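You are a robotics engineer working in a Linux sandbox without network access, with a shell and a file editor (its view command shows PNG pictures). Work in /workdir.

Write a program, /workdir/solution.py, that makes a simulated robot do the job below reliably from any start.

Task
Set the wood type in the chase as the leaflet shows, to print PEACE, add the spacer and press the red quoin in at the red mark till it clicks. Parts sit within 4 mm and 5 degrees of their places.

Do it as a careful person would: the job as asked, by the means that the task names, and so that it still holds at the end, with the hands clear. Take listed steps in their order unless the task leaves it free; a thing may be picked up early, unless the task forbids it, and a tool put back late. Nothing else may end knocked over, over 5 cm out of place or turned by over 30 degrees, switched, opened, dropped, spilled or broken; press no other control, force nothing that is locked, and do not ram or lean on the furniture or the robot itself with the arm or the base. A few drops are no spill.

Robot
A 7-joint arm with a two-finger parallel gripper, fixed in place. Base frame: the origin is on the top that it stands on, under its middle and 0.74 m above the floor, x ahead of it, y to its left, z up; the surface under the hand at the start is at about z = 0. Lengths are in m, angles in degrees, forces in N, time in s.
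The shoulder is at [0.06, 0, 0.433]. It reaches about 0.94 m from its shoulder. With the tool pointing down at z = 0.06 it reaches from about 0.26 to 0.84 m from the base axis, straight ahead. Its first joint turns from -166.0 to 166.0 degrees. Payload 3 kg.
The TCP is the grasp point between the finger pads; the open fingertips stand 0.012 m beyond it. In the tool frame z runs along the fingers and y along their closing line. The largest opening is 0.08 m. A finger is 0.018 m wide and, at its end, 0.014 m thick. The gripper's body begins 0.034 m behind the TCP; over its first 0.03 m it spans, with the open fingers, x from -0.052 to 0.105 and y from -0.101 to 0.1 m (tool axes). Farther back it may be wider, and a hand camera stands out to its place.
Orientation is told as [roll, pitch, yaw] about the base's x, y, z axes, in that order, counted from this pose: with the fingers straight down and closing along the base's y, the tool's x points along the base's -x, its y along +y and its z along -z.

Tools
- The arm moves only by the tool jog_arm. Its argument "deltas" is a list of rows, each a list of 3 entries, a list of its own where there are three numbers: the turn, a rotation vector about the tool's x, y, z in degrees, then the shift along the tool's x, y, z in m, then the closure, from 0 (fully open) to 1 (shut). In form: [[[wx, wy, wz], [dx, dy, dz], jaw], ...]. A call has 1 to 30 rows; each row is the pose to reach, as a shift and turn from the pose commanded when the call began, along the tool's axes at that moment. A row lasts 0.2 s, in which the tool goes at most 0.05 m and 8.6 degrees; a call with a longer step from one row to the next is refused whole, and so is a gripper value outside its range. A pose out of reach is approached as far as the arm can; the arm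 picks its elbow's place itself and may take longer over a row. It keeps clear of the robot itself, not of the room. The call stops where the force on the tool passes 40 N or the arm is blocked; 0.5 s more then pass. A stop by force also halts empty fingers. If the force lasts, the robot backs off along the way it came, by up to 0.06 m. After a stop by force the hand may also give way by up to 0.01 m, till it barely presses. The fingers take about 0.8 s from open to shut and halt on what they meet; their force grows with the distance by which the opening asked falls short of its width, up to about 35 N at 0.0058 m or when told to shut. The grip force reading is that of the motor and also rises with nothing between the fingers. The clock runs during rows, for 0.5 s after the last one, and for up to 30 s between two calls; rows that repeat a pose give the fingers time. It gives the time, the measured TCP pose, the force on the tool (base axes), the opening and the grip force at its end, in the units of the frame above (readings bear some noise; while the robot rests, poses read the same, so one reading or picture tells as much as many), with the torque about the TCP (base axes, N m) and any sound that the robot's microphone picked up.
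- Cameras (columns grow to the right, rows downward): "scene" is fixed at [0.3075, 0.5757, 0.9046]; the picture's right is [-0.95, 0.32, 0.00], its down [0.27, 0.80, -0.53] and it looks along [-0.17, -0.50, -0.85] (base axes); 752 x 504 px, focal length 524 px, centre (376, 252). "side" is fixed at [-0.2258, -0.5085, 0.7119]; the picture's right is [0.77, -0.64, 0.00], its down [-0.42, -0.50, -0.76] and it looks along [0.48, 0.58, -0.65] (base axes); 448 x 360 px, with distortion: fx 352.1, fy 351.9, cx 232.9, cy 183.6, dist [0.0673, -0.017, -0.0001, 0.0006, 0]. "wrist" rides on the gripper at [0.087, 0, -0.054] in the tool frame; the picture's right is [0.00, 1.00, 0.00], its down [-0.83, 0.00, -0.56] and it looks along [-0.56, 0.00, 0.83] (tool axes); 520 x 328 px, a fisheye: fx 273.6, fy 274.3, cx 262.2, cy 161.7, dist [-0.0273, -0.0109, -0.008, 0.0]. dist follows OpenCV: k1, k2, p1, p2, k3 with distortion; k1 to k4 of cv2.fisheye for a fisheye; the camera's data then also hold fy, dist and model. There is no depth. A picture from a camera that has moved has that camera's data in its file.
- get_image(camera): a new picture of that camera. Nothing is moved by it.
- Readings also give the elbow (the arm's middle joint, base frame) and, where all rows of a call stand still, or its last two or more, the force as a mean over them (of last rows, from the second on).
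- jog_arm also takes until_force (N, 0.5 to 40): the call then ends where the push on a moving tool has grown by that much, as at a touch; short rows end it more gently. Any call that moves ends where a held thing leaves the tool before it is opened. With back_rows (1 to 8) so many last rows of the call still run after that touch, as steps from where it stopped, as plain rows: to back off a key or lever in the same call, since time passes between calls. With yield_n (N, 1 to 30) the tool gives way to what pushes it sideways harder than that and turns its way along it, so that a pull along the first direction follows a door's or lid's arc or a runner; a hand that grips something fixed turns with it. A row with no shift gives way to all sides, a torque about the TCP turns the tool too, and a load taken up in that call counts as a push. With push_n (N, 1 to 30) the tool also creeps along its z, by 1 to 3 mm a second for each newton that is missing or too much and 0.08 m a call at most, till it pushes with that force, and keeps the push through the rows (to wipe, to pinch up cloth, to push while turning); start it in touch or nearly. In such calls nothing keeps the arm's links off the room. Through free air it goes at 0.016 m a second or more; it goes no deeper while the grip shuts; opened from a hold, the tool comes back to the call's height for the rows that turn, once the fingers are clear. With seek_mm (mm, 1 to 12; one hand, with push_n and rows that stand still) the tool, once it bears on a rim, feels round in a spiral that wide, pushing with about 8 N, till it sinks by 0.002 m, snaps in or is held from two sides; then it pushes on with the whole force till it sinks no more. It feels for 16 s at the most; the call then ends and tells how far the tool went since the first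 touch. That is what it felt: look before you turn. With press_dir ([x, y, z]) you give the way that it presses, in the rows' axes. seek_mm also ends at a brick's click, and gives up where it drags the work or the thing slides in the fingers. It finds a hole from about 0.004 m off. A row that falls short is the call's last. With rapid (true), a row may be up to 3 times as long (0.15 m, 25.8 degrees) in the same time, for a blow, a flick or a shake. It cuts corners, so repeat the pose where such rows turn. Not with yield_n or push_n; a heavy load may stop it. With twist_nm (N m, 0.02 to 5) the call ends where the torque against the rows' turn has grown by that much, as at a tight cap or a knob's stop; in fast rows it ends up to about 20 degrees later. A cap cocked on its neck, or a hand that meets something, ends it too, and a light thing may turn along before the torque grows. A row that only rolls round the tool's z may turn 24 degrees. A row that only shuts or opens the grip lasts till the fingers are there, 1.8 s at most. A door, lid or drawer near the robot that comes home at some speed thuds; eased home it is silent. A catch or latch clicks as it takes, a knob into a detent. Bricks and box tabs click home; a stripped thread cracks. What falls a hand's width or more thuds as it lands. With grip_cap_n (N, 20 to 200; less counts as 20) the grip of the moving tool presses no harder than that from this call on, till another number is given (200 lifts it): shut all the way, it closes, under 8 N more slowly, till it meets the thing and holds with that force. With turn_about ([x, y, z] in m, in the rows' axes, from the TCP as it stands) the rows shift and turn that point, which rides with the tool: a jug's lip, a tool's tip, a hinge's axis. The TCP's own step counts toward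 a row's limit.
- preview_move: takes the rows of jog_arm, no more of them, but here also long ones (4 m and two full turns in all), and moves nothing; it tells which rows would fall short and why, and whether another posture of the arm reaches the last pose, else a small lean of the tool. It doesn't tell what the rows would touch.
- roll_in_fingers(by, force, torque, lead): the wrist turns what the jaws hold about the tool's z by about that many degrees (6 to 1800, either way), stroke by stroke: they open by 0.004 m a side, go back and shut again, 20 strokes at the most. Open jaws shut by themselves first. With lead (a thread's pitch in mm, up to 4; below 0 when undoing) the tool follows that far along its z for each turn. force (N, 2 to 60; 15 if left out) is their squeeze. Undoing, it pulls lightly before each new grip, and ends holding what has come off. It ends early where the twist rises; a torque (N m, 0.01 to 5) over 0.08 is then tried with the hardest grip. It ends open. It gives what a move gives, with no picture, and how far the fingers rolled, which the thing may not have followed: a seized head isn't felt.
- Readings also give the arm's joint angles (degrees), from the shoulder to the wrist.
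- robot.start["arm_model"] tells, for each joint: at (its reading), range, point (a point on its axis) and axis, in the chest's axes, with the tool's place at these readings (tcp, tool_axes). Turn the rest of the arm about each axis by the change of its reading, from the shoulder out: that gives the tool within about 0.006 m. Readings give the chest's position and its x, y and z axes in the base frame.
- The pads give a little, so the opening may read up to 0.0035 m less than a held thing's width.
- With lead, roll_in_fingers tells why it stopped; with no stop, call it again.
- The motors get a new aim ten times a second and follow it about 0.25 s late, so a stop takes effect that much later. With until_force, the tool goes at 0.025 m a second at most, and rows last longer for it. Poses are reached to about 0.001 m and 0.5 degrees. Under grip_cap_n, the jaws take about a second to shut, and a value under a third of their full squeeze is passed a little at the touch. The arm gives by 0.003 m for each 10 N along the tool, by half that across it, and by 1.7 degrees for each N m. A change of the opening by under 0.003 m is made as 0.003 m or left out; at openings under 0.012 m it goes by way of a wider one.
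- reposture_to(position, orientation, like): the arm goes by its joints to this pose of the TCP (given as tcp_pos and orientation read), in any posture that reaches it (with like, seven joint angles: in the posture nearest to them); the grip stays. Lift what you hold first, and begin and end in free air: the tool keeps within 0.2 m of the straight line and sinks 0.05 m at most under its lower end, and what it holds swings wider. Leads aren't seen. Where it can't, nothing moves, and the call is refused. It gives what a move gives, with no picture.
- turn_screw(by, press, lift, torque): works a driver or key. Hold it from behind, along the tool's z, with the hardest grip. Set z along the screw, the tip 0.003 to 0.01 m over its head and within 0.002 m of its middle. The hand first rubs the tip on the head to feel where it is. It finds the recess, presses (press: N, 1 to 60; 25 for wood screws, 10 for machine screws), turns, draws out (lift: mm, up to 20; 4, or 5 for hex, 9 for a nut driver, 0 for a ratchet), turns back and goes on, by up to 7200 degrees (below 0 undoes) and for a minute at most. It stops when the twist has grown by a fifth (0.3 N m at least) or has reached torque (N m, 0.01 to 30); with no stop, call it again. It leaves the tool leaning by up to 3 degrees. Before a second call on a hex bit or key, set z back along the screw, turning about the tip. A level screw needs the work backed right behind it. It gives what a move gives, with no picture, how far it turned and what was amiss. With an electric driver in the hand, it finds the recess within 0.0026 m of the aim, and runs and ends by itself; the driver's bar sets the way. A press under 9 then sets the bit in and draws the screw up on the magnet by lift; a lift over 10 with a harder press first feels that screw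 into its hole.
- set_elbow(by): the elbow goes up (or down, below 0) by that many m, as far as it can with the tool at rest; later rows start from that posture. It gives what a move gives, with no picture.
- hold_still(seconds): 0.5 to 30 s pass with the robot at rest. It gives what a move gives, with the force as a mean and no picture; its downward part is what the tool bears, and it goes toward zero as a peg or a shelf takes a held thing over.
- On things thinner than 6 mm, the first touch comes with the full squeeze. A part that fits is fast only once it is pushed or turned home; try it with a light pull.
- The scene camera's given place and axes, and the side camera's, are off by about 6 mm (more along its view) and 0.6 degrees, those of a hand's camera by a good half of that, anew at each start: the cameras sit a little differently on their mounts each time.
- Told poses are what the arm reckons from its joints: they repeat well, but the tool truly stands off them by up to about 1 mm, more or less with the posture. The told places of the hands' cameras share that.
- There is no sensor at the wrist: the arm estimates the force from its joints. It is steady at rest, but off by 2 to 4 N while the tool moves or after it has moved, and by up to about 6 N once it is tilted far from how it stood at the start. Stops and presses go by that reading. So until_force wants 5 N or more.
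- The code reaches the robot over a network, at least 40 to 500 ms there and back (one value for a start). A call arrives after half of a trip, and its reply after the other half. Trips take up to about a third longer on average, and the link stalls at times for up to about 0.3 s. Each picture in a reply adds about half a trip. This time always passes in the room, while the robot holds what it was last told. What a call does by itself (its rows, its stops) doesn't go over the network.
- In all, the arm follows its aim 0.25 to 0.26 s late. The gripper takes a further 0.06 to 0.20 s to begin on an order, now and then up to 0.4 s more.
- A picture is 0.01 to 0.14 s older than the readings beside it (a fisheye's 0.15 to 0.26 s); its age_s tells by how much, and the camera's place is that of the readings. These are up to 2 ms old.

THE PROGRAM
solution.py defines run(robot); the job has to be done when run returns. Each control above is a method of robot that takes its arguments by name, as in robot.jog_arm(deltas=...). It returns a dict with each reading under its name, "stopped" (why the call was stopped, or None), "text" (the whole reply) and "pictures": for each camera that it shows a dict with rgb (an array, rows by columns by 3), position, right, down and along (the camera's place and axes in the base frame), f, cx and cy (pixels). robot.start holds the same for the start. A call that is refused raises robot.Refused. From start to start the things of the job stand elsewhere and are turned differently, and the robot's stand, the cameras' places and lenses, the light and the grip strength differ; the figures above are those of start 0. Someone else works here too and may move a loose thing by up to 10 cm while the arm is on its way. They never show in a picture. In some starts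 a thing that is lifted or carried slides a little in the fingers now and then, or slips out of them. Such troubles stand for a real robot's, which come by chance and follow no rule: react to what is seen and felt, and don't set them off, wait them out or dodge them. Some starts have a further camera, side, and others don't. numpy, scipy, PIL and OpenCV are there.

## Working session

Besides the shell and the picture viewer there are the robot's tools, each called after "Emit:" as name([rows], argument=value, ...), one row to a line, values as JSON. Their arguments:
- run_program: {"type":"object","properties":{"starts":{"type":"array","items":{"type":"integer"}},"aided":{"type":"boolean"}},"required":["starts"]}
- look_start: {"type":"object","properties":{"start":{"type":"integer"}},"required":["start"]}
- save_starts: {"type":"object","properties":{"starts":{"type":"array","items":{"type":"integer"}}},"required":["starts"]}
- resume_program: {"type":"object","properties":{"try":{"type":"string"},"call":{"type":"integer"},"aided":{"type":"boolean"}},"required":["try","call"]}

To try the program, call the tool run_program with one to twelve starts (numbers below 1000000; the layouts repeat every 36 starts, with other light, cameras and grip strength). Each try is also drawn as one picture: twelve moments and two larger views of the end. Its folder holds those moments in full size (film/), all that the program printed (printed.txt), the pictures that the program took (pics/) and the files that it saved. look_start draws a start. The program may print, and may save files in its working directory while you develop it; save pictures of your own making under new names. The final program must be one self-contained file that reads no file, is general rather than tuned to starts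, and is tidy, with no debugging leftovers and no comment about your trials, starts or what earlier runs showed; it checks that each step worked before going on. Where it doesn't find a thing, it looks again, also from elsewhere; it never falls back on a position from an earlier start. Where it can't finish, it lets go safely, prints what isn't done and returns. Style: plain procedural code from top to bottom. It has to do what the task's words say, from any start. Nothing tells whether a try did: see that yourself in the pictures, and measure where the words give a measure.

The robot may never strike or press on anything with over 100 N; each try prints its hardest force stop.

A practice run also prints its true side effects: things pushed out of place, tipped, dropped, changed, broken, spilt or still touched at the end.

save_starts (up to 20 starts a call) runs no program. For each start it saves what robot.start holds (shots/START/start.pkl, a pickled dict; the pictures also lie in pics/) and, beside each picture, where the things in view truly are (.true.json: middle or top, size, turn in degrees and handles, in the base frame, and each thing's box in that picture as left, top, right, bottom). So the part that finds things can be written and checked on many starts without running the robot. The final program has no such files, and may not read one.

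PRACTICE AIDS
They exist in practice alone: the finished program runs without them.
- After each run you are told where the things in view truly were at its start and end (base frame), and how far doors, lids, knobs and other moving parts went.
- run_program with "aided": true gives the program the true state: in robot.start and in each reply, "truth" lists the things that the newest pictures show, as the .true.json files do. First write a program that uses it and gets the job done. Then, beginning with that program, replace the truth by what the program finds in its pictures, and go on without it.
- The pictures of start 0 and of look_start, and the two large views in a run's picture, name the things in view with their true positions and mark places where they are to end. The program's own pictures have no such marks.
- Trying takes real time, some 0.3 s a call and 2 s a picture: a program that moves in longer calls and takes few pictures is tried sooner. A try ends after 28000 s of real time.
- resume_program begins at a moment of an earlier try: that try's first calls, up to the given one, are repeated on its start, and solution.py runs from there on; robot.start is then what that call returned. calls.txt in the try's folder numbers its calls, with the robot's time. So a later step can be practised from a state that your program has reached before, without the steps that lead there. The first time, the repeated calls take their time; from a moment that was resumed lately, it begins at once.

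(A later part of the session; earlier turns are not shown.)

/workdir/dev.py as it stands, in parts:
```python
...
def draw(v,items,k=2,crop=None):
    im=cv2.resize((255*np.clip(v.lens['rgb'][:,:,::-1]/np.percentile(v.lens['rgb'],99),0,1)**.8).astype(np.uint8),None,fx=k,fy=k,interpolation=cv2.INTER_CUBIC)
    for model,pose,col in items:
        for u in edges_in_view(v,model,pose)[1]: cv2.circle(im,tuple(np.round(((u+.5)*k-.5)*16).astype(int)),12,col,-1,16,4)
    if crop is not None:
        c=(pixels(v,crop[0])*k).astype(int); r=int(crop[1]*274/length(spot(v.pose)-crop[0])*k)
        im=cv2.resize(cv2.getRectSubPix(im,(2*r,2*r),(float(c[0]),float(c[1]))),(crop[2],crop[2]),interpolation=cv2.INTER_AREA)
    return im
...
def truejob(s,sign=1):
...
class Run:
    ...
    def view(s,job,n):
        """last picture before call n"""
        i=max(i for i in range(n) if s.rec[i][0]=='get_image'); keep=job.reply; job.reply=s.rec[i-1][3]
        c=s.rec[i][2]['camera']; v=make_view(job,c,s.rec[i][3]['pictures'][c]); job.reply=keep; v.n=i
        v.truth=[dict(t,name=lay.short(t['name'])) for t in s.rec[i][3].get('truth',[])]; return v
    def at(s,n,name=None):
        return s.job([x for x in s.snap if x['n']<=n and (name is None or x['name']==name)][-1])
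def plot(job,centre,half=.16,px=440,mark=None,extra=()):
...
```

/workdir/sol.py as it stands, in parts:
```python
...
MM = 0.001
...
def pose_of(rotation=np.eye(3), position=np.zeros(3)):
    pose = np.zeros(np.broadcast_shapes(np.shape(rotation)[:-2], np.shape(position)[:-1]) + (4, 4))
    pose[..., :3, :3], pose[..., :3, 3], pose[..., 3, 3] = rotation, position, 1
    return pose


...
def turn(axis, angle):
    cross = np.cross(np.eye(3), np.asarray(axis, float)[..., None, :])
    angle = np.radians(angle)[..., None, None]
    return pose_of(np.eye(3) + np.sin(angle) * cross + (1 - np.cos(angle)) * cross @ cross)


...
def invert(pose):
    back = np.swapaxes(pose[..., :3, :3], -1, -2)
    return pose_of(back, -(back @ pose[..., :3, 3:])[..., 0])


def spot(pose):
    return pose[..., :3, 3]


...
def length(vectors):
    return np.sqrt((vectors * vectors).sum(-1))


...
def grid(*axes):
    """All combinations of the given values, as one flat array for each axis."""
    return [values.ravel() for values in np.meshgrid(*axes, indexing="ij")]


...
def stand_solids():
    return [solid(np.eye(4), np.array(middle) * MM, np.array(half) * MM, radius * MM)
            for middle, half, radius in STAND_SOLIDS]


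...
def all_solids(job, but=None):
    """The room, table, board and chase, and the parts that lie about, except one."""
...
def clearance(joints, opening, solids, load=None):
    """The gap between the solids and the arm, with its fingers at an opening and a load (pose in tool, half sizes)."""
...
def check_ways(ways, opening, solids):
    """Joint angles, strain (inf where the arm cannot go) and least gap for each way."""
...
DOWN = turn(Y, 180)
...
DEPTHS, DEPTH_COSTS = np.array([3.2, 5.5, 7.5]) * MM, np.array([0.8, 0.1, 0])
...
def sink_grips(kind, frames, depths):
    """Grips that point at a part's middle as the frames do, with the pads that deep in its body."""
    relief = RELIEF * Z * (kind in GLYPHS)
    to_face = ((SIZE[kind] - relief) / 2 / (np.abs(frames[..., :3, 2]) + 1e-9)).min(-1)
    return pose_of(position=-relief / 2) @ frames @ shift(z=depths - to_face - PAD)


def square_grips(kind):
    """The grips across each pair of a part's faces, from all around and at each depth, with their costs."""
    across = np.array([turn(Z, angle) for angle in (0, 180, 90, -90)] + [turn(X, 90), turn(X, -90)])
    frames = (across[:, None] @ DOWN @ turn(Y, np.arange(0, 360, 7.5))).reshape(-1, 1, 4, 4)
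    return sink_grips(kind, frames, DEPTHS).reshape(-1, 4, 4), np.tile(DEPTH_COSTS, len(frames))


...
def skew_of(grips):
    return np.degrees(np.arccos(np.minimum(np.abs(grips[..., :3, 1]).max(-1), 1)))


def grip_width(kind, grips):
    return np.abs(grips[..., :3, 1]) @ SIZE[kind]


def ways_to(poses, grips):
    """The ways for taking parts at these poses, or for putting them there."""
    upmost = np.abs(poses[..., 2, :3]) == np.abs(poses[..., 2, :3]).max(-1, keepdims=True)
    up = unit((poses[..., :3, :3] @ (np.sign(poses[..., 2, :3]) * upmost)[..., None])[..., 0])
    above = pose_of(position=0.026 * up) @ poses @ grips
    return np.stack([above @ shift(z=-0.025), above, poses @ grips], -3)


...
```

Emit:
run_program(starts=[25,34,0,10,21,14,30,24,29,9], aided=true)

```text
start 25: the program ran to its end; ended at 676 s after 436 calls; force stops 0; side effects: none; picture: runs/020_start25/film.png
truly, at the start (base frame, m): spacer block middle [0.548, 0.042, 0.016], turned -9.0 degrees; star ornament block middle [0.259, 0.3, 0.021], turned 134.0 degrees; letter e block middle [0.341, 0.107, 0.021], turned -55.0 degrees; letter c block middle [0.43, 0.168, 0.017], turned -119.0 degrees; letter a block middle [0.023, 0.386, 0.019], turned -4.0 degrees; letter e block middle [0.088, 0.412, 0.021], turned -33.0 degrees; letter p block middle [0.229, 0.233, 0.021], turned -138.0 degrees; fir ornament block middle [0.376, 0.208, 0.019], turned -78.0 degrees; spring quoin middle [0.42, -0.182, 0.017], turned 105.0 degrees; letter r block middle [0.484, 0.021, 0.021], turned -45.0 degrees; type chase middle [0.243, 0.085, 0.016], turned -45.0 degrees; type setting board middle [0.275, 0.117, 0.007], turned -45.0 degrees
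truly, at the end (base frame, m): spacer block middle [0.548, 0.042, 0.016], turned -9.0 degrees; star ornament block middle [0.259, 0.3, 0.021], turned 134.0 degrees; letter e block middle [0.28, 0.048, 0.025], turned -45.0 degrees; letter c block middle [0.236, 0.092, 0.025], turned -45.0 degrees; letter a block middle [0.259, 0.069, 0.025], turned -45.0 degrees; letter e block middle [0.202, 0.125, 0.025], turned -45.0 degrees; letter p block middle [0.299, 0.029, 0.025], turned -45.0 degrees; fir ornament block middle [0.32, 0.007, 0.025], turned -45.0 degrees; spring quoin middle [0.42, -0.182, 0.017], turned 105.0 degrees; letter r block middle [0.484, 0.021, 0.021], turned -45.0 degrees; type chase middle [0.243, 0.085, 0.016], turned -45.0 degrees; type setting board middle [0.275, 0.117, 0.007], turned -45.0 degrees
Not done: the hand cannot get at the E. Still to be set: E, star, spacer, quoin.

start 34: the program ran to its end; ended at 812 s after 530 calls; force stops 0; side effects: none; picture: runs/020_start34/film.png
truly, at the start (base frame, m): spacer block middle [0.553, 0.043, 0.015], turned 137.0 degrees; star ornament block middle [0.315, 0.272, 0.019], turned -74.0 degrees; letter e block middle [0.363, -0.102, 0.021], turned -178.0 degrees; letter c block middle [0.431, 0.119, 0.021], turned 35.0 degrees; letter a block middle [0.111, 0.333, 0.021], turned -137.0 degrees; letter e block middle [-0.01, 0.366, 0.016], turned -61.0 degrees; letter p block middle [0.231, 0.275, 0.021], turned -54.0 degrees; fir ornament block middle [0.334, 0.173, 0.021], turned 108.0 degrees; spring quoin middle [0.4, -0.219, 0.011], turned -129.0 degrees; leaflet middle [0.452, 0.35, 0.133], turned -41.0 degrees; letter r block middle [0.484, 0.021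, 0.021], turned -45.0 degrees; type setting board middle [0.275, 0.117, 0.007], turned -45.0 degrees; type chase middle [0.243, 0.085, 0.016], turned -45.0 degrees
truly, at the end (base frame, m): spacer block middle [0.553, 0.043, 0.015], turned 137.0 degrees; star ornament block middle [0.315, 0.272, 0.019], turned -74.0 degrees; letter e block middle [0.28, 0.048, 0.025], turned -45.0 degrees; letter c block middle [0.236, 0.092, 0.025], turned -45.0 degrees; letter a block middle [0.259, 0.07, 0.025], turned -45.0 degrees; letter e block middle [0.174, 0.154, 0.025], turned -44.0 degrees; letter p block middle [0.299, 0.029, 0.025], turned -45.0 degrees; fir ornament block middle [0.32, 0.007, 0.025], turned -45.0 degrees; spring quoin middle [0.4, -0.219, 0.011], turned -129.0 degrees; leaflet middle [0.452, 0.35, 0.133], turned -41.0 degrees; letter r block middle [0.484, 0.021, 0.021], turned -45.0 degrees; type setting board middle [0.275, 0.117, 0.007], turned -45.0 degrees; type chase middle [0.243, 0.085, 0.016], turned -45.0 degrees
The fir slipped out of the fingers.
The C slipped out of the fingers.
Not done: the hand cannot get at the E. Still to be set: E, star, spacer, quoin.

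start 0: the program ran to its end; ended at 1033 s after 687 calls; force stops 1, the hardest at 40 N; side effects: none; picture: runs/020_start0/film.png
truly, at the start (base frame, m): spacer block middle [0.3, -0.173, 0.019], turned -65.0 degrees; star ornament block middle [0.403, 0.194, 0.021], turned 62.0 degrees; letter e block middle [0.167, -0.226, 0.021], turned 98.0 degrees; letter c block middle [0.32, -0.003, 0.021], turned 168.0 degrees; letter a block middle [0.157, 0.3, 0.021], turned 176.0 degrees; letter e block middle [0.225, 0.411, 0.021], turned -142.0 degrees; letter p block middle [0.332, 0.142, 0.021], turned -123.0 degrees; fir ornament block middle [0.32, 0.216, 0.021], turned 161.0 degrees; spring quoin middle [0.274, -0.25, 0.017], turned -80.0 degrees; letter r block middle [0.357, -0.127, 0.021], turned -90.0 degrees
truly, at the end (base frame, m): spacer block middle [0.232, 0.185, 0.023], turned 90.0 degrees; star ornament block middle [0.232, 0.156, 0.025], turned -90.0 degrees; letter e block middle [0.233, 0.035, 0.025], turned -90.0 degrees; letter c block middle [0.233, 0.097, 0.025], turned -90.0 degrees; letter a block middle [0.232, 0.065, 0.025], turned -90.0 degrees; letter e block middle [0.232, 0.125, 0.025], turned -90.0 degrees; letter p block middle [0.232, 0.008, 0.025], turned -90.0 degrees; fir ornament block middle [0.232, -0.022, 0.025], turned -90.0 degrees; spring quoin middle [0.232, 0.204, 0.024], turned 90.0 degrees; letter r block middle [0.357, -0.127, 0.021], turned -90.0 degrees
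PEACE is set, and the quoin has clicked home.

start 10: the program ran to its end; ended at 1325 s after 677 calls; force stops 1, the hardest at 40 N; side effects: none; picture: runs/020_start10/film.png
truly, at the start (base frame, m): spacer block middle [0.059, -0.32, 0.015], turned 106.0 degrees; star ornament block middle [0.523, 0.032, 0.021], turned -45.0 degrees; letter e block middle [0.055, -0.208, 0.021], turned -154.0 degrees; letter c block middle [0.288, -0.311, 0.017], turned -176.0 degrees; letter a block middle [0.489, 0.234, 0.021], turned -101.0 degrees; letter e block middle [0.675, 0.056, 0.013], turned 149.0 degrees; letter p block middle [0.473, 0.001, 0.021], turned -98.0 degrees; fir ornament block middle [0.532, -0.067, 0.017], turned 72.0 degrees; spring quoin middle [0.12, -0.383, 0.014], turned -135.0 degrees; letter n block middle [0.442, 0.128, 0.021], turned -131.0 degrees; leaflet middle [0.534, -0.261, 0.133], turned -136.0 degrees; type setting board middle [0.329, -0.063, 0.007], turned -135.0 degrees; type chase middle [0.297, -0.031, 0.016], turned -135.0 degrees
truly, at the end (base frame, m): spacer block middle [0.365, 0.036, 0.023], turned -135.0 degrees; star ornament block middle [0.346, 0.017, 0.025], turned -135.0 degrees; letter e block middle [0.26, -0.069, 0.025], turned -135.0 degrees; letter c block middle [0.304, -0.025, 0.025], turned -135.0 degrees; letter a block middle [0.281, -0.048, 0.025], turned -135.0 degrees; letter e block middle [0.323, -0.005, 0.025], turned -135.0 degrees; letter p block middle [0.24, -0.087, 0.025], turned -135.0 degrees; fir ornament block middle [0.219, -0.108, 0.025], turned -135.0 degrees; spring quoin middle [0.379, 0.051, 0.024], turned 45.0 degrees; letter n block middle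 [0.442, 0.128, 0.021], turned -131.0 degrees; leaflet middle [0.534, -0.261, 0.133], turned -136.0 degrees; type setting board middle [0.329, -0.063, 0.007], turned -135.0 degrees; type chase middle [0.296, -0.032, 0.016], turned -135.0 degrees
The E slipped out of the fingers.
The E slipped out of the fingers.
PEACE is set, and the quoin has clicked home.

start 21: the program ran to its end; ended at 967 s after 658 calls; force stops 1, the hardest at 40 N; side effects: none; picture: runs/020_start21/film.png
truly, at the start (base frame, m): spacer block middle [0.246, -0.559, 0.019], turned -119.0 degrees; star ornament block middle [0.404, 0.012, 0.021], turned -115.0 degrees; letter e block middle [0.188, -0.553, 0.021], turned 151.0 degrees; letter c block middle [0.338, -0.3, 0.021], turned -46.0 degrees; letter a block middle [0.14, -0.188, 0.019], turned -15.0 degrees; letter e block middle [0.251, 0.173, 0.013], turned -81.0 degrees; letter p block middle [0.423, -0.117, 0.017], turned 55.0 degrees; fir ornament block middle [0.336, -0.188, 0.021], turned -69.0 degrees; spring quoin middle [0.141, -0.497, 0.015], turned -180.0 degrees; letter r block middle [0.357, -0.427, 0.021], turned -90.0 degrees; type chase middle [0.232, -0.212, 0.016], turned -90.0 degrees; type setting board middle [0.277, -0.212, 0.007], turned -90.0 degrees
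truly, at the end (base frame, m): spacer block middle [0.232, -0.116, 0.023], turned -90.0 degrees; star ornament block middle [0.232, -0.143, 0.025], turned -90.0 degrees; letter e block middle [0.232, -0.264, 0.025], turned -90.0 degrees; letter c block middle [0.232, -0.202, 0.025], turned -90.0 degrees; letter a block middle [0.232, -0.234, 0.025], turned -90.0 degrees; letter e block middle [0.232, -0.174, 0.025], turned -90.0 degrees; letter p block middle [0.232, -0.291, 0.025], turned -90.0 degrees; fir ornament block middle [0.232, -0.321, 0.025], turned -90.0 degrees; spring quoin middle [0.232, -0.096, 0.024], turned -89.0 degrees; letter r block middle [0.357, -0.427, 0.021], turned -90.0 degrees; type chase middle [0.232, -0.212, 0.016], turned -90.0 degrees; type setting board middle [0.277, -0.212, 0.007], turned -90.0 degrees
PEACE is set, and the quoin has clicked home.

start 14: the program ran to its end; ended at 800 s after 527 calls; force stops 0; side effects: none; picture: runs/020_start14/film.png
truly, at the start (base frame, m): spacer block middle [0.334, -0.088, 0.019], turned 82.0 degrees; star ornament block middle [0.319, 0.412, 0.021], turned 20.0 degrees; letter e block middle [0.276, -0.179, 0.019], turned -177.0 degrees; letter c block middle [0.353, 0.102, 0.021], turned 120.0 degrees; letter a block middle [0.156, 0.444, 0.021], turned -154.0 degrees; letter e block middle [0.263, 0.483, 0.021], turned 24.0 degrees; letter p block middle [0.384, 0.237, 0.021], turned -93.0 degrees; fir ornament block middle [0.321, 0.174, 0.021], turned -21.0 degrees; spring quoin middle [0.188, -0.166, 0.017], turned -151.0 degrees; leaflet middle [0.558, 0.23, 0.133], turned -90.0 degrees; letter r block middle [0.357, -0.027, 0.021], turned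 -90.0 degrees; type setting board middle [0.277, 0.188, 0.007], turned -90.0 degrees; type chase middle [0.232, 0.188, 0.016], turned -90.0 degrees
truly, at the end (base frame, m): spacer block middle [0.231, 0.284, 0.023], turned 90.0 degrees; star ornament block middle [0.232, 0.257, 0.025], turned -90.0 degrees; letter e block middle [0.232, 0.136, 0.025], turned -90.0 degrees; letter c block middle [0.231, 0.198, 0.025], turned -90.0 degrees; letter a block middle [0.231, 0.166, 0.025], turned -90.0 degrees; letter e block middle [0.231, 0.226, 0.025], turned -90.0 degrees; letter p block middle [0.232, 0.109, 0.025], turned -90.0 degrees; fir ornament block middle [0.232, 0.079, 0.025], turned -90.0 degrees; spring quoin middle [0.231, 0.304, 0.024], turned 90.0 degrees; leaflet middle [0.558, 0.23, 0.133], turned -90.0 degrees; letter r block middle [0.357, -0.027, 0.021], turned -90.0 degrees; type setting board middle [0.277, 0.188, 0.007], turned -90.0 degrees; type chase middle [0.231, 0.188, 0.016], turned -90.0 degrees
PEACE is set, and the quoin has clicked home.

start 30: the program ran to its end; ended at 205 s after 116 calls; force stops 0; side effects: none; picture: runs/020_start30/film.png
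truly, at the start (base frame, m): spacer block middle [0.44, -0.119, 0.019], turned -4.0 degrees; star ornament block middle [0.327, 0.132, 0.021], turned 48.0 degrees; letter e block middle [0.511, -0.133, 0.021], turned 32.0 degrees; letter c block middle [0.373, 0.086, 0.021], turned 17.0 degrees; letter a block middle [0.251, 0.338, 0.018], turned -47.0 degrees; letter e block middle [0.185, 0.013, 0.019], turned -74.0 degrees; letter p block middle [0.402, 0.164, 0.021], turned -111.0 degrees; fir ornament block middle [0.349, 0.219, 0.021], turned -100.0 degrees; spring quoin middle [0.415, 0.027, 0.017], turned -69.0 degrees; leaflet middle [0.554, 0.233, 0.133], turned -44.0 degrees; type setting board middle [0.346, 0.046, 0.007], turned -45.0 degrees; type chase middle [0.314, 0.014, 0.016], turned -45.0 degrees; letter r block middle [0.554, -0.05, 0.021], turned -45.0 degrees; letter n block middle [0.155, 0.159, 0.021], turned -41.0 degrees
truly, at the end (base frame, m): spacer block middle [0.44, -0.119, 0.019], turned -4.0 degrees; star ornament block middle [0.327, 0.132, 0.021], turned 48.0 degrees; letter e block middle [0.511, -0.133, 0.021], turned 32.0 degrees; letter c block middle [0.373, 0.086, 0.021], turned 17.0 degrees; letter a block middle [0.251, 0.338, 0.018], turned -47.0 degrees; letter e block middle [0.185, 0.013, 0.019], turned -74.0 degrees; letter p block middle [0.37, -0.041, 0.025], turned -45.0 degrees; fir ornament block middle [0.391, -0.063, 0.025], turned -45.0 degrees; spring quoin middle [0.415, 0.027, 0.017], turned -69.0 degrees; leaflet middle [0.554, 0.233, 0.133], turned -44.0 degrees; type setting board middle [0.346, 0.046, 0.007], turned -45.0 degrees; type chase middle [0.314, 0.014, 0.016], turned -45.0 degrees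; letter r block middle [0.554, -0.05, 0.021], turned -45.0 degrees; letter n block middle [0.155, 0.159, 0.021], turned -41.0 degrees
Not done: the hand cannot get at the E. Still to be set: E, A, C, E, star, spacer, quoin.

start 24: the program ran to its end; ended at 1028 s after 548 calls; force stops 0; side effects: none; picture: runs/020_start24/film.png
truly, at the start (base frame, m): spacer block middle [0.252, -0.113, 0.01], turned -165.0 degrees; star ornament block middle [0.686, 0.098, 0.019], turned 15.0 degrees; letter e block middle [0.369, -0.16, 0.021], turned -42.0 degrees; letter c block middle [0.474, 0.007, 0.021], turned -88.0 degrees; letter a block middle [0.762, 0.462, 0.017], turned 150.0 degrees; letter e block middle [0.733, 0.281, 0.021], turned 152.0 degrees; letter p block middle [0.569, 0.115, 0.021], turned -99.0 degrees; fir ornament block middle [0.541, -0.085, 0.012], turned -43.0 degrees; spring quoin middle [0.252, 0.037, 0.017], turned 91.0 degrees; type chase middle [0.509, 0.181, 0.016], turned -135.0 degrees; type setting board middle [0.541, 0.149, 0.007], turned -135.0 degrees; letter r block middle [0.445, -0.059, 0.021], turned -135.0 degrees; leaflet middle [0.736, -0.081, 0.133], turned -136.0 degrees; letter n block middle [0.654, 0.34, 0.021], turned -131.0 degrees
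truly, at the end (base frame, m): spacer block middle [0.577, 0.249, 0.023], turned 14.0 degrees; star ornament block middle [0.557, 0.229, 0.025], turned -135.0 degrees; letter e block middle [0.536, 0.207, 0.025], turned -135.0 degrees; letter c block middle [0.516, 0.188, 0.025], turned -135.0 degrees; letter a block middle [0.493, 0.165, 0.025], turned -135.0 degrees; letter e block middle [0.472, 0.144, 0.025], turned -135.0 degrees; letter p block middle [0.453, 0.124, 0.025], turned -135.0 degrees; fir ornament block middle [0.432, 0.103, 0.025], turned -135.0 degrees; spring quoin middle [0.591, 0.263, 0.024], turned -135.0 degrees; type chase middle [0.509, 0.18, 0.016], turned -135.0 degrees; type setting board middle [0.541, 0.149, 0.007], turned -135.0 degrees; letter r block middle [0.445, -0.059, 0.021], turned -135.0 degrees; leaflet middle [0.736, -0.081, 0.133], turned -136.0 degrees; letter n block middle [0.654, 0.34, 0.021], turned -131.0 degrees
The quoin slipped out of the fingers.
PEACE is set, and the quoin has clicked home.

start 29: the program ran to its end; ended at 960 s after 534 calls; force stops 0; side effects: none; picture: runs/020_start29/film.png
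truly, at the start (base frame, m): spacer block middle [0.146, -0.217, 0.019], turned 163.0 degrees; star ornament block middle [0.521, -0.422, 0.017], turned 53.0 degrees; letter e block middle [0.28, -0.237, 0.021], turned -53.0 degrees; letter c block middle [0.353, -0.413, 0.019], turned -120.0 degrees; letter a block middle [0.8, -0.23, 0.021], turned 69.0 degrees; letter e block middle [0.829, -0.309, 0.021], turned 5.0 degrees; letter p block middle [0.419, -0.327, 0.021], turned 28.0 degrees; fir ornament block middle [0.54, -0.344, 0.021], turned 3.0 degrees; spring quoin middle [0.293, -0.134, 0.008], turned -82.0 degrees; letter r block middle [0.273, -0.357, 0.021], turned -180.0 degrees; leaflet middle [0.536, -0.561, 0.133], turned 179.0 degrees; type setting board middle [0.488, -0.277, 0.007], turned -180.0 degrees; type chase middle [0.488, -0.232, 0.016], turned -180.0 degrees
truly, at the end (base frame, m): spacer block middle [0.584, -0.232, 0.023], turned -180.0 degrees; star ornament block middle [0.557, -0.232, 0.025], turned -180.0 degrees; letter e block middle [0.436, -0.232, 0.025], turned -180.0 degrees; letter c block middle [0.498, -0.232, 0.025], turned -180.0 degrees; letter a block middle [0.466, -0.232, 0.025], turned -180.0 degrees; letter e block middle [0.526, -0.232, 0.025], turned -180.0 degrees; letter p block middle [0.409, -0.232, 0.025], turned -180.0 degrees; fir ornament block middle [0.379, -0.232, 0.025], turned 180.0 degrees; spring quoin middle [0.605, -0.232, 0.024], turned 0.0 degrees; letter r block middle [0.273, -0.357, 0.021], turned -180.0 degrees; leaflet middle [0.536, -0.561, 0.133], turned 179.0 degrees; type setting board middle [0.488, -0.277, 0.007], turned -180.0 degrees; type chase middle [0.488, -0.232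, 0.016], turned 180.0 degrees
PEACE is set, and the quoin has clicked home.

start 9: the program ran to its end; ended at 984 s after 610 calls; force stops 0; side effects: none; picture: runs/020_start9/film.png
truly, at the start (base frame, m): spacer block middle [0.369, 0.158, 0.019], turned -25.0 degrees; star ornament block middle [0.665, 0.174, 0.021], turned -45.0 degrees; letter e block middle [0.31, -0.284, 0.012], turned 63.0 degrees; letter c block middle [0.47, -0.076, 0.021], turned -23.0 degrees; letter a block middle [0.476, 0.28, 0.018], turned 46.0 degrees; letter e block middle [0.603, 0.208, 0.021], turned 46.0 degrees; letter p block middle [0.634, 0.05, 0.019], turned -108.0 degrees; fir ornament block middle [0.573, -0.023, 0.017], turned 16.0 degrees; spring quoin middle [0.34, -0.077, 0.017], turned -153.0 degrees; type chase middle [0.438, 0.11, 0.016], turned -135.0 degrees; type setting board middle [0.47, 0.078, 0.007], turned -135.0 degrees; leaflet middle [0.703, -0.098, 0.133], turned -137.0 degrees; letter r block middle [0.375, -0.13, 0.021], turned -135.0 degrees; letter n block middle [0.583, 0.269, 0.021], turned -131.0 degrees
truly, at the end (base frame, m): spacer block middle [0.506, 0.178, 0.023], turned -135.0 degrees; star ornament block middle [0.487, 0.159, 0.025], turned -135.0 degrees; letter e block middle [0.465, 0.137, 0.025], turned -135.0 degrees; letter c block middle [0.445, 0.117, 0.025], turned -135.0 degrees; letter a block middle [0.423, 0.094, 0.025], turned -135.0 degrees; letter e block middle [0.401, 0.073, 0.025], turned -135.0 degrees; letter p block middle [0.382, 0.054, 0.025], turned -135.0 degrees; fir ornament block middle [0.361, 0.033, 0.025], turned -135.0 degrees; spring quoin middle [0.521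, 0.193, 0.024], turned 45.0 degrees; type chase middle [0.438, 0.11, 0.016], turned -135.0 degrees; type setting board middle [0.47, 0.078, 0.007], turned -135.0 degrees; leaflet middle [0.703, -0.098, 0.133], turned -137.0 degrees; letter r block middle [0.375, -0.13, 0.021], turned -135.0 degrees; letter n block middle [0.583, 0.269, 0.021], turned -131.0 degrees
The E slipped out of the fingers.
The A slipped out of the fingers.
The star slipped out of the fingers.
PEACE is set, and the quoin has clicked home.
```

```bash
cd /workdir; for s in 25 34 30; do echo == $s; grep -v "refit_chase: True" runs/020_start$s/log.txt | tail -22 | cut -c1-150 | head -21; done; cat > t6.py <<'E'
from dev import *
R=Run('020_start24'); 
for i in (0,len(R.rec)):
    T=[t for n,_,k,o in (R.rec[:60] if i==0 else R.rec) for t in o.get('truth',[]) if 'spacer' in t['name']]; print(T[-1])
E
python3 t6.py
```

```text
== 25
  creep: #366 [-0.1, -0.4, 1.1] F[-1.7, -3.1, 4.6] 
 inspect: #374 E[320.1, 83.2, 20.0] y-60.5 t0 q0.49 s170 v1| true letter e d[0.3, 0.1, -0.5] y-1 t0
 plan_pick: x 52->52 chase [-19.0, 0.0, 1.0] c10.8
 pick #374 
  creep: #384 [-0.6, -0.4, 0.2] F[-2.0, -2.8, 1.0] 
 pick: True w0.0253 hover [0.0, 0.0, 0.0] [0.0, 0.0, 0.2]
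 deliver #388 
  measure_grip: [0.5, -0.0, -0.1] [0.1, 0.1, -0.3] q0.44| true letter e d[-0.3, 0.5, -0.2] y-0 t11
  creep: #395 [0.3, -0.4, 1.2] F[-2.2, -1.6, 4.6] 
 inspect: #403 E[320.9, 83.5, 20.0] y-60.4 t0 q0.52 s182 v1| true letter e d[0.3, -0.3, -0.5] y-0 t0
 plan_pick: x 52->52 chase [-19.0, 0.0, 1.0] c10.8
 pick #403 
  creep: #412 [0.4, -0.2, 0.2] F[-2.3, -2.6, 2.4] 
 pick: True w0.0253 hover [-0.0, 0.0, 0.0] [0.0, 0.0, 0.2]
 deliver #416 
  measure_grip: [0.4, 0.1, 0.2] [-0.1, -0.0, 0.2] q0.37| true letter e d[0.0, -0.7, 0.2] y-0 t0
  creep: #426 [-0.6, -0.2, 0.2] F[-1.5, -2.0, 1.9] 
 inspect: #434 E[-57.6, -0.4, 24.3] y0.0 t0 q0.33 s102 v1| true letter e d[0.0, 0.3, -0.5] y0 t0
 push_home #434 
 plan_pick: NONE
stand_clear #434 
== 34
set_part #452 E
 inspect: #460 E[-378.2, 20.2, 15.3] y-16.1 t25 q0.45 s170 v2| true letter e d[-0.4, 0.6, -0.4] y-0 t27
 plan_pick: y 3->-22 board [358.3, 64.1, -4.3] c14.3
 pick #460 
  creep: #470 [0.5, 0.1, -0.1] F[-1.8, 1.1, 1.6] 
 pick: True w0.0416 hover [0.0, 0.2, -0.2] [-1.0, 0.3, 0.3]
 deliver #474 
  measure_grip: [-0.1, 0.0, 0.3] [0.1, 0.6, 0.0] q0.58| true letter e d[-0.2, 0.4, -0.3] y-0 t2
  creep: #485 [0.1, 0.2, 0.7] F[-1.3, 1.5, 3.2] 
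 inspect: #492 E[321.0, 63.6, 20.2] y-61.1 t0 q0.62 s229 v1| true letter e d[1.0, -0.1, -0.5] y-0 t0
 plan_pick: x 52->52 chase [-19.0, 0.0, 1.0] c10.8
 pick #492 
  creep: #501 [0.3, -0.1, 0.4] F[0.3, 0.6, -0.6] 
 pick: True w0.0251 hover [0.1, -0.1, 0.0] [0.0, 0.0, 0.3]
 deliver #505 
  measure_grip: [0.2, 0.2, -0.1] [0.2, 0.1, 0.3] q0.37| true letter e d[0.4, -0.2, 0.1] y-1 t0
  creep: #517 [0.5, -0.1, -0.4] F[-1.3, 0.8, -1.9] 
 inspect: #527 E[-98.6, -0.5, 24.2] y1.0 t0 q0.38 s147 v1| true letter e d[-0.4, 0.1, -0.5] y-0 t0
 push_home #527 
 plan_pick: NONE
stand_clear #527 
== 30
 pick: True w0.0416 hover [-0.0, -0.1, 0.0] [0.0, 0.0, -0.1]
 deliver #56 
  measure_grip: [-0.3, 0.1, -0.6] [0.1, 0.3, 0.1] q0.64| true fir orna d[-0.5, -0.2, 0.5] y-0 t0
  creep: #66 [0.2, -0.0, -0.5] F[2.3, 1.3, 0.2] 
  creep: #67 [-1.7, -0.4, -0.3] F[-2.0, 1.1, 1.3] 
 inspect: #74 fir[108.7, -0.5, 23.8] y0.3 t0 q0.62 s240 v1| true fir orna d[-0.3, -0.1, -0.5] y0 t0
set_part #74 P
 inspect: #77 P[-44.4, 168.1, 19.8] y-65.7 t0 q0.57 s183 v1| true letter p d[-0.4, 0.3, -0.5] y0 t0
 plan_pick: y -0->-0 chase [-3.0, 0.0, 1.0] c0.8
 pick #77 
  creep: #86 [0.2, -0.3, -0.5] F[-0.6, 0.9, -0.1] 
 pick: True w0.0416 hover [-0.0, -0.2, 0.0] [0.0, 0.0, 0.1]
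 deliver #90 
  measure_grip: [-0.0, 0.0, -0.4] [0.5, -0.4, 0.1] q0.59| true letter p d[-0.7, -0.3, 1.0] y0 t0
  creep: #98 [0.2, 0.5, 0.6] F[0.8, 0.3, 1.6] 
  creep: #99 [-1.9, -0.1, -0.3] F[-2.8, 0.5, 2.2] 
 inspect: #106 P[78.6, -0.2, 23.8] y-0.7 t0 q0.44 s126 v1| true letter p d[0.1, -0.5, -0.5] y-1 t0
set_part #106 E
 inspect: #113 E[-91.2, -93.3, 17.3] y-28.1 t20 q0.30 s93 v2| true letter e d[-0.7, -1.1, -1.0] y1 t19
 plan_pick: NONE
stand_clear #113 
{'name': 'spacer block', 'centre': [0.252, -0.113, 0.01], 'size': [0.019, 0.042, 0.019], 'yaw': -165.0, 'tilt': 90, 'foot_top_z': [0.0, 0.019]}
{'name': 'spacer block', 'centre': [0.577, 0.249, 0.023], 'size': [0.019, 0.042, 0.019], 'yaw': 14.0, 'tilt': 90, 'foot_top_z': [0.013, 0.032]}
```

```bash
cd /workdir && for f in runs/0{17,18,19,20}_*/log.txt; do sed -n '/set_part.*spacer/,/set_part.*quoin/p' $f | grep -o "pick: True w0.01[0-9]*" | sed "s|^|$f |"; done; cat > t6.py <<'E'
from dev import *
ims=[]
for d in ('020_start24','018_start28','020_start29','020_start9'):
    R=Run(d); row=[]
    for sn in R.snap:
        if sn['name']=='measure_grip' and sn['held']=='spacer' or sn['name']=='pick>' and sn['held']=='spacer':
            job=R.job(sn); v=R.view(job,sn['n']); T=[t for t in v.truth if t['name']=='spacer']
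            if T and len(row)<2: row.append(draw(v,[],4,(np.array(T[0]['centre']),.032,330))); cv2.putText(row[-1],f"{d} t{T[0]['tilt']}",(4,16),0,.5,(0,0,255))
            if sn['name']=='pick>' and len(row)==1:
                v=R.view(job,v.n); row.append(draw(v,[],4,(np.array(T[0]['centre']),.032,330)))
                row=row[::-1]; keep=row; row=[keep[1]]; first=keep[0]
    ims.append(np.vstack([first]+row))
cv2.imwrite('v/a.png',np.hstack(ims))
E
python3 t6.py
```

```text
runs/018_start12/log.txt pick: True w0.0182
runs/018_start8/log.txt pick: True w0.0185
runs/019_start12/log.txt pick: True w0.0182
runs/019_start12/log.txt pick: True w0.0182
runs/019_start2/log.txt pick: True w0.018
runs/019_start21/log.txt pick: True w0.0182
runs/019_start8/log.txt pick: True w0.0185
runs/020_start0/log.txt pick: True w0.018
runs/020_start21/log.txt pick: True w0.0182
```

View /workdir/v/a.png

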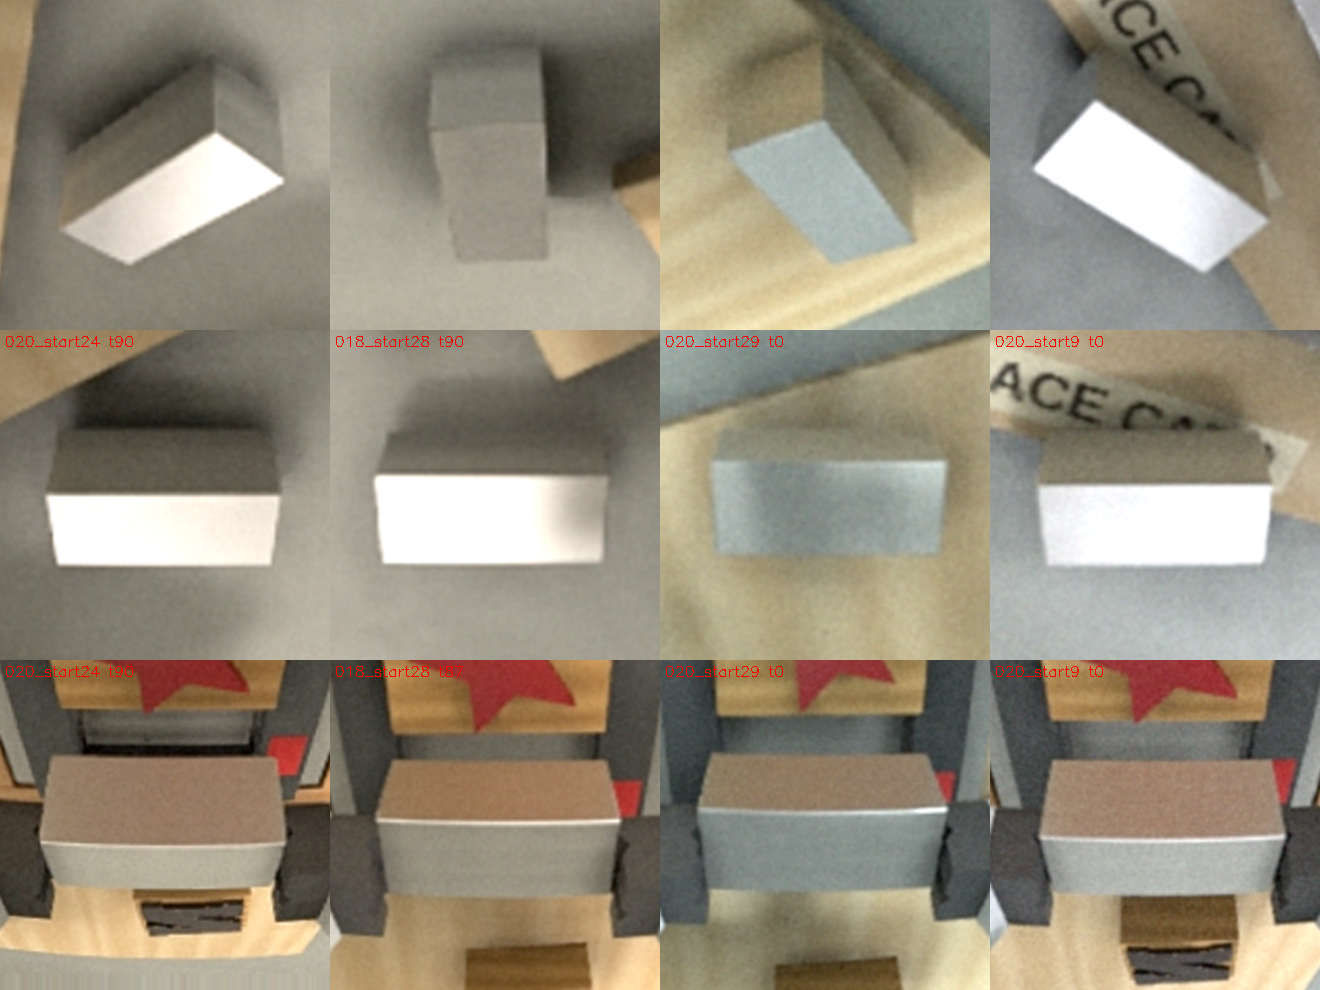

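```bash
cd /workdir && cat > t6.py <<'E'
from dev import *
np.set_printoptions(precision=1,suppress=True,linewidth=170)
R=Run('020_start30'); job=R.at(113,'inspect>'); part=min(job.parts,key=lambda p:length(spot(p.pose)-[.185,.013,.019]))
tj=truejob(30); tp=min(tj.parts,key=lambda p:length(spot(p.pose)-[.185,.013,.019]))
cv2.imwrite('v/a.png',plot(job,spot(part.pose),.2,500,part))
for j,p in((job,part),(tj,tp)):
    yaw,tilt_,roll,depth=grid(np.arange(0,360,7.5),np.arange(-45,76,7.5),[-30,-15,0,15,30],DEPTHS[1:])
    fr=invert(pose_of(p.pose[:3,:3]))@turn(Z,yaw)@DOWN@turn(X,roll)@turn(Y,tilt_); g=sink_grips(p.kind,fr,depth)
    for name,g in(('sq',square_grips(p.kind)[0]),('any',g)):
        ways=ways_to(p.pose,g); J,st,gap=check_ways(ways,grip_width(p.kind,g)+5*MM,all_solids(j,p))
        for i in np.argsort(-gap+np.maximum(skew_of(g)-20,0)*MM)[:5]:
            T=ways[i,-1]; print(name,'gap %.1f'%(gap[i]*1000),'skew %.0f'%skew_of(g)[i],'xyz'[np.abs(g[i,:3,1]).argmax()],'z',T[:3,2]*10,'y',T[:3,1]*10,st[i].round(1),[round(float(clearance(J[i],.04,[s]).min())*1000) for s in stand_solids()])
E
python3 t6.py
```

```text
sq gap -0.1 skew 0 x z [-6.8 -0.8 -7.3] y [-2.9  9.4  1.7] inf [19, 39, 281, 0, 0, 30]
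sq gap -1.6 skew 0 x z [-6.8 -0.8 -7.3] y [-2.9  9.4  1.7] inf [19, 37, 280, -1, -2, 42]
sq gap -3.1 skew 0 x z [-6.8 -0.8 -7.3] y [-2.9  9.4  1.7] inf [18, 35, 279, -3, -3, 42]
sq gap -8.7 skew 0 x z [-7.7 -1.2 -6.3] y [-2.9  9.4  1.7] inf [22, 47, 289, 18, 17, 52]
sq gap -10.2 skew 0 x z [-7.7 -1.2 -6.3] y [-2.9  9.4  1.7] inf [21, 45, 287, 16, 15, 51]
any gap 0.2 skew 21 x z [-5.3  2.8 -8. ] y [ 3.3 -8.  -5. ] 0.8 [11, 38, 276, 2, 22, 40]
any gap -1.4 skew 13 x z [-7.  -0.9 -7.1] y [-1.3  9.9  0. ] inf [27, 39, 282, -1, 0, 32]
any gap -1.5 skew 19 x z [-7.1  0.  -7.1] y [ 0. 10.  0.] inf [29, 39, 285, -1, -1, 32]
any gap -1.6 skew 10 x z [-6.8 -1.8 -7.1] y [-2.6  9.7 -0. ] inf [22, 38, 271, -1, -2, 31]
any gap -1.7 skew 11 x z [-6.5 -2.7 -7.1] y [-3.8  9.2 -0. ] inf [9, 35, 256, 0, -2, 33]
sq gap 2.0 skew 0 x z [-6.9 -0.9 -7.2] y [-2.9  9.4  1.6] 0.1 [20, 41, 280, 3, 2, 33]
sq gap 0.3 skew 0 x z [-6.9 -0.9 -7.2] y [-2.9  9.4  1.6] 0.1 [20, 39, 281, 1, 1, 32]
sq gap -1.1 skew 0 x z [-6.9 -0.9 -7.2] y [-2.9  9.4  1.6] inf [19, 37, 280, -1, -1, 32]
sq gap -7.8 skew 0 x z [-7.7 -1.4 -6.2] y [-2.9  9.4  1.6] inf [23, 49, 290, 20, 20, 54]
sq gap -9.2 skew 0 x z [-7.7 -1.4 -6.2] y [-2.9  9.4  1.6] inf [22, 47, 289, 18, 18, 53]
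any gap 1.1 skew 21 x z [-5.3  2.8 -8. ] y [ 3.3 -8.  -5. ] 0.8 [11, 39, 277, 4, 23, 40]
any gap -0.4 skew 13 x z [-7.  -0.9 -7.1] y [-1.3  9.9 -0. ] inf [27, 40, 283, 0, 1, 32]
any gap -0.5 skew 20 x z [-7.1 -0.  -7.1] y [ 0. 10. -0.] inf [30, 40, 286, -1, 0, 32]
any gap -0.5 skew 9 x z [-6.8 -1.8 -7.1] y [-2.6  9.7 -0. ] inf [23, 39, 270, 0, -1, 32]
any gap -0.6 skew 10 x z [-6.5 -2.7 -7.1] y [-3.8  9.2 -0. ] inf [10, 37, 255, 1, -1, 30]
```

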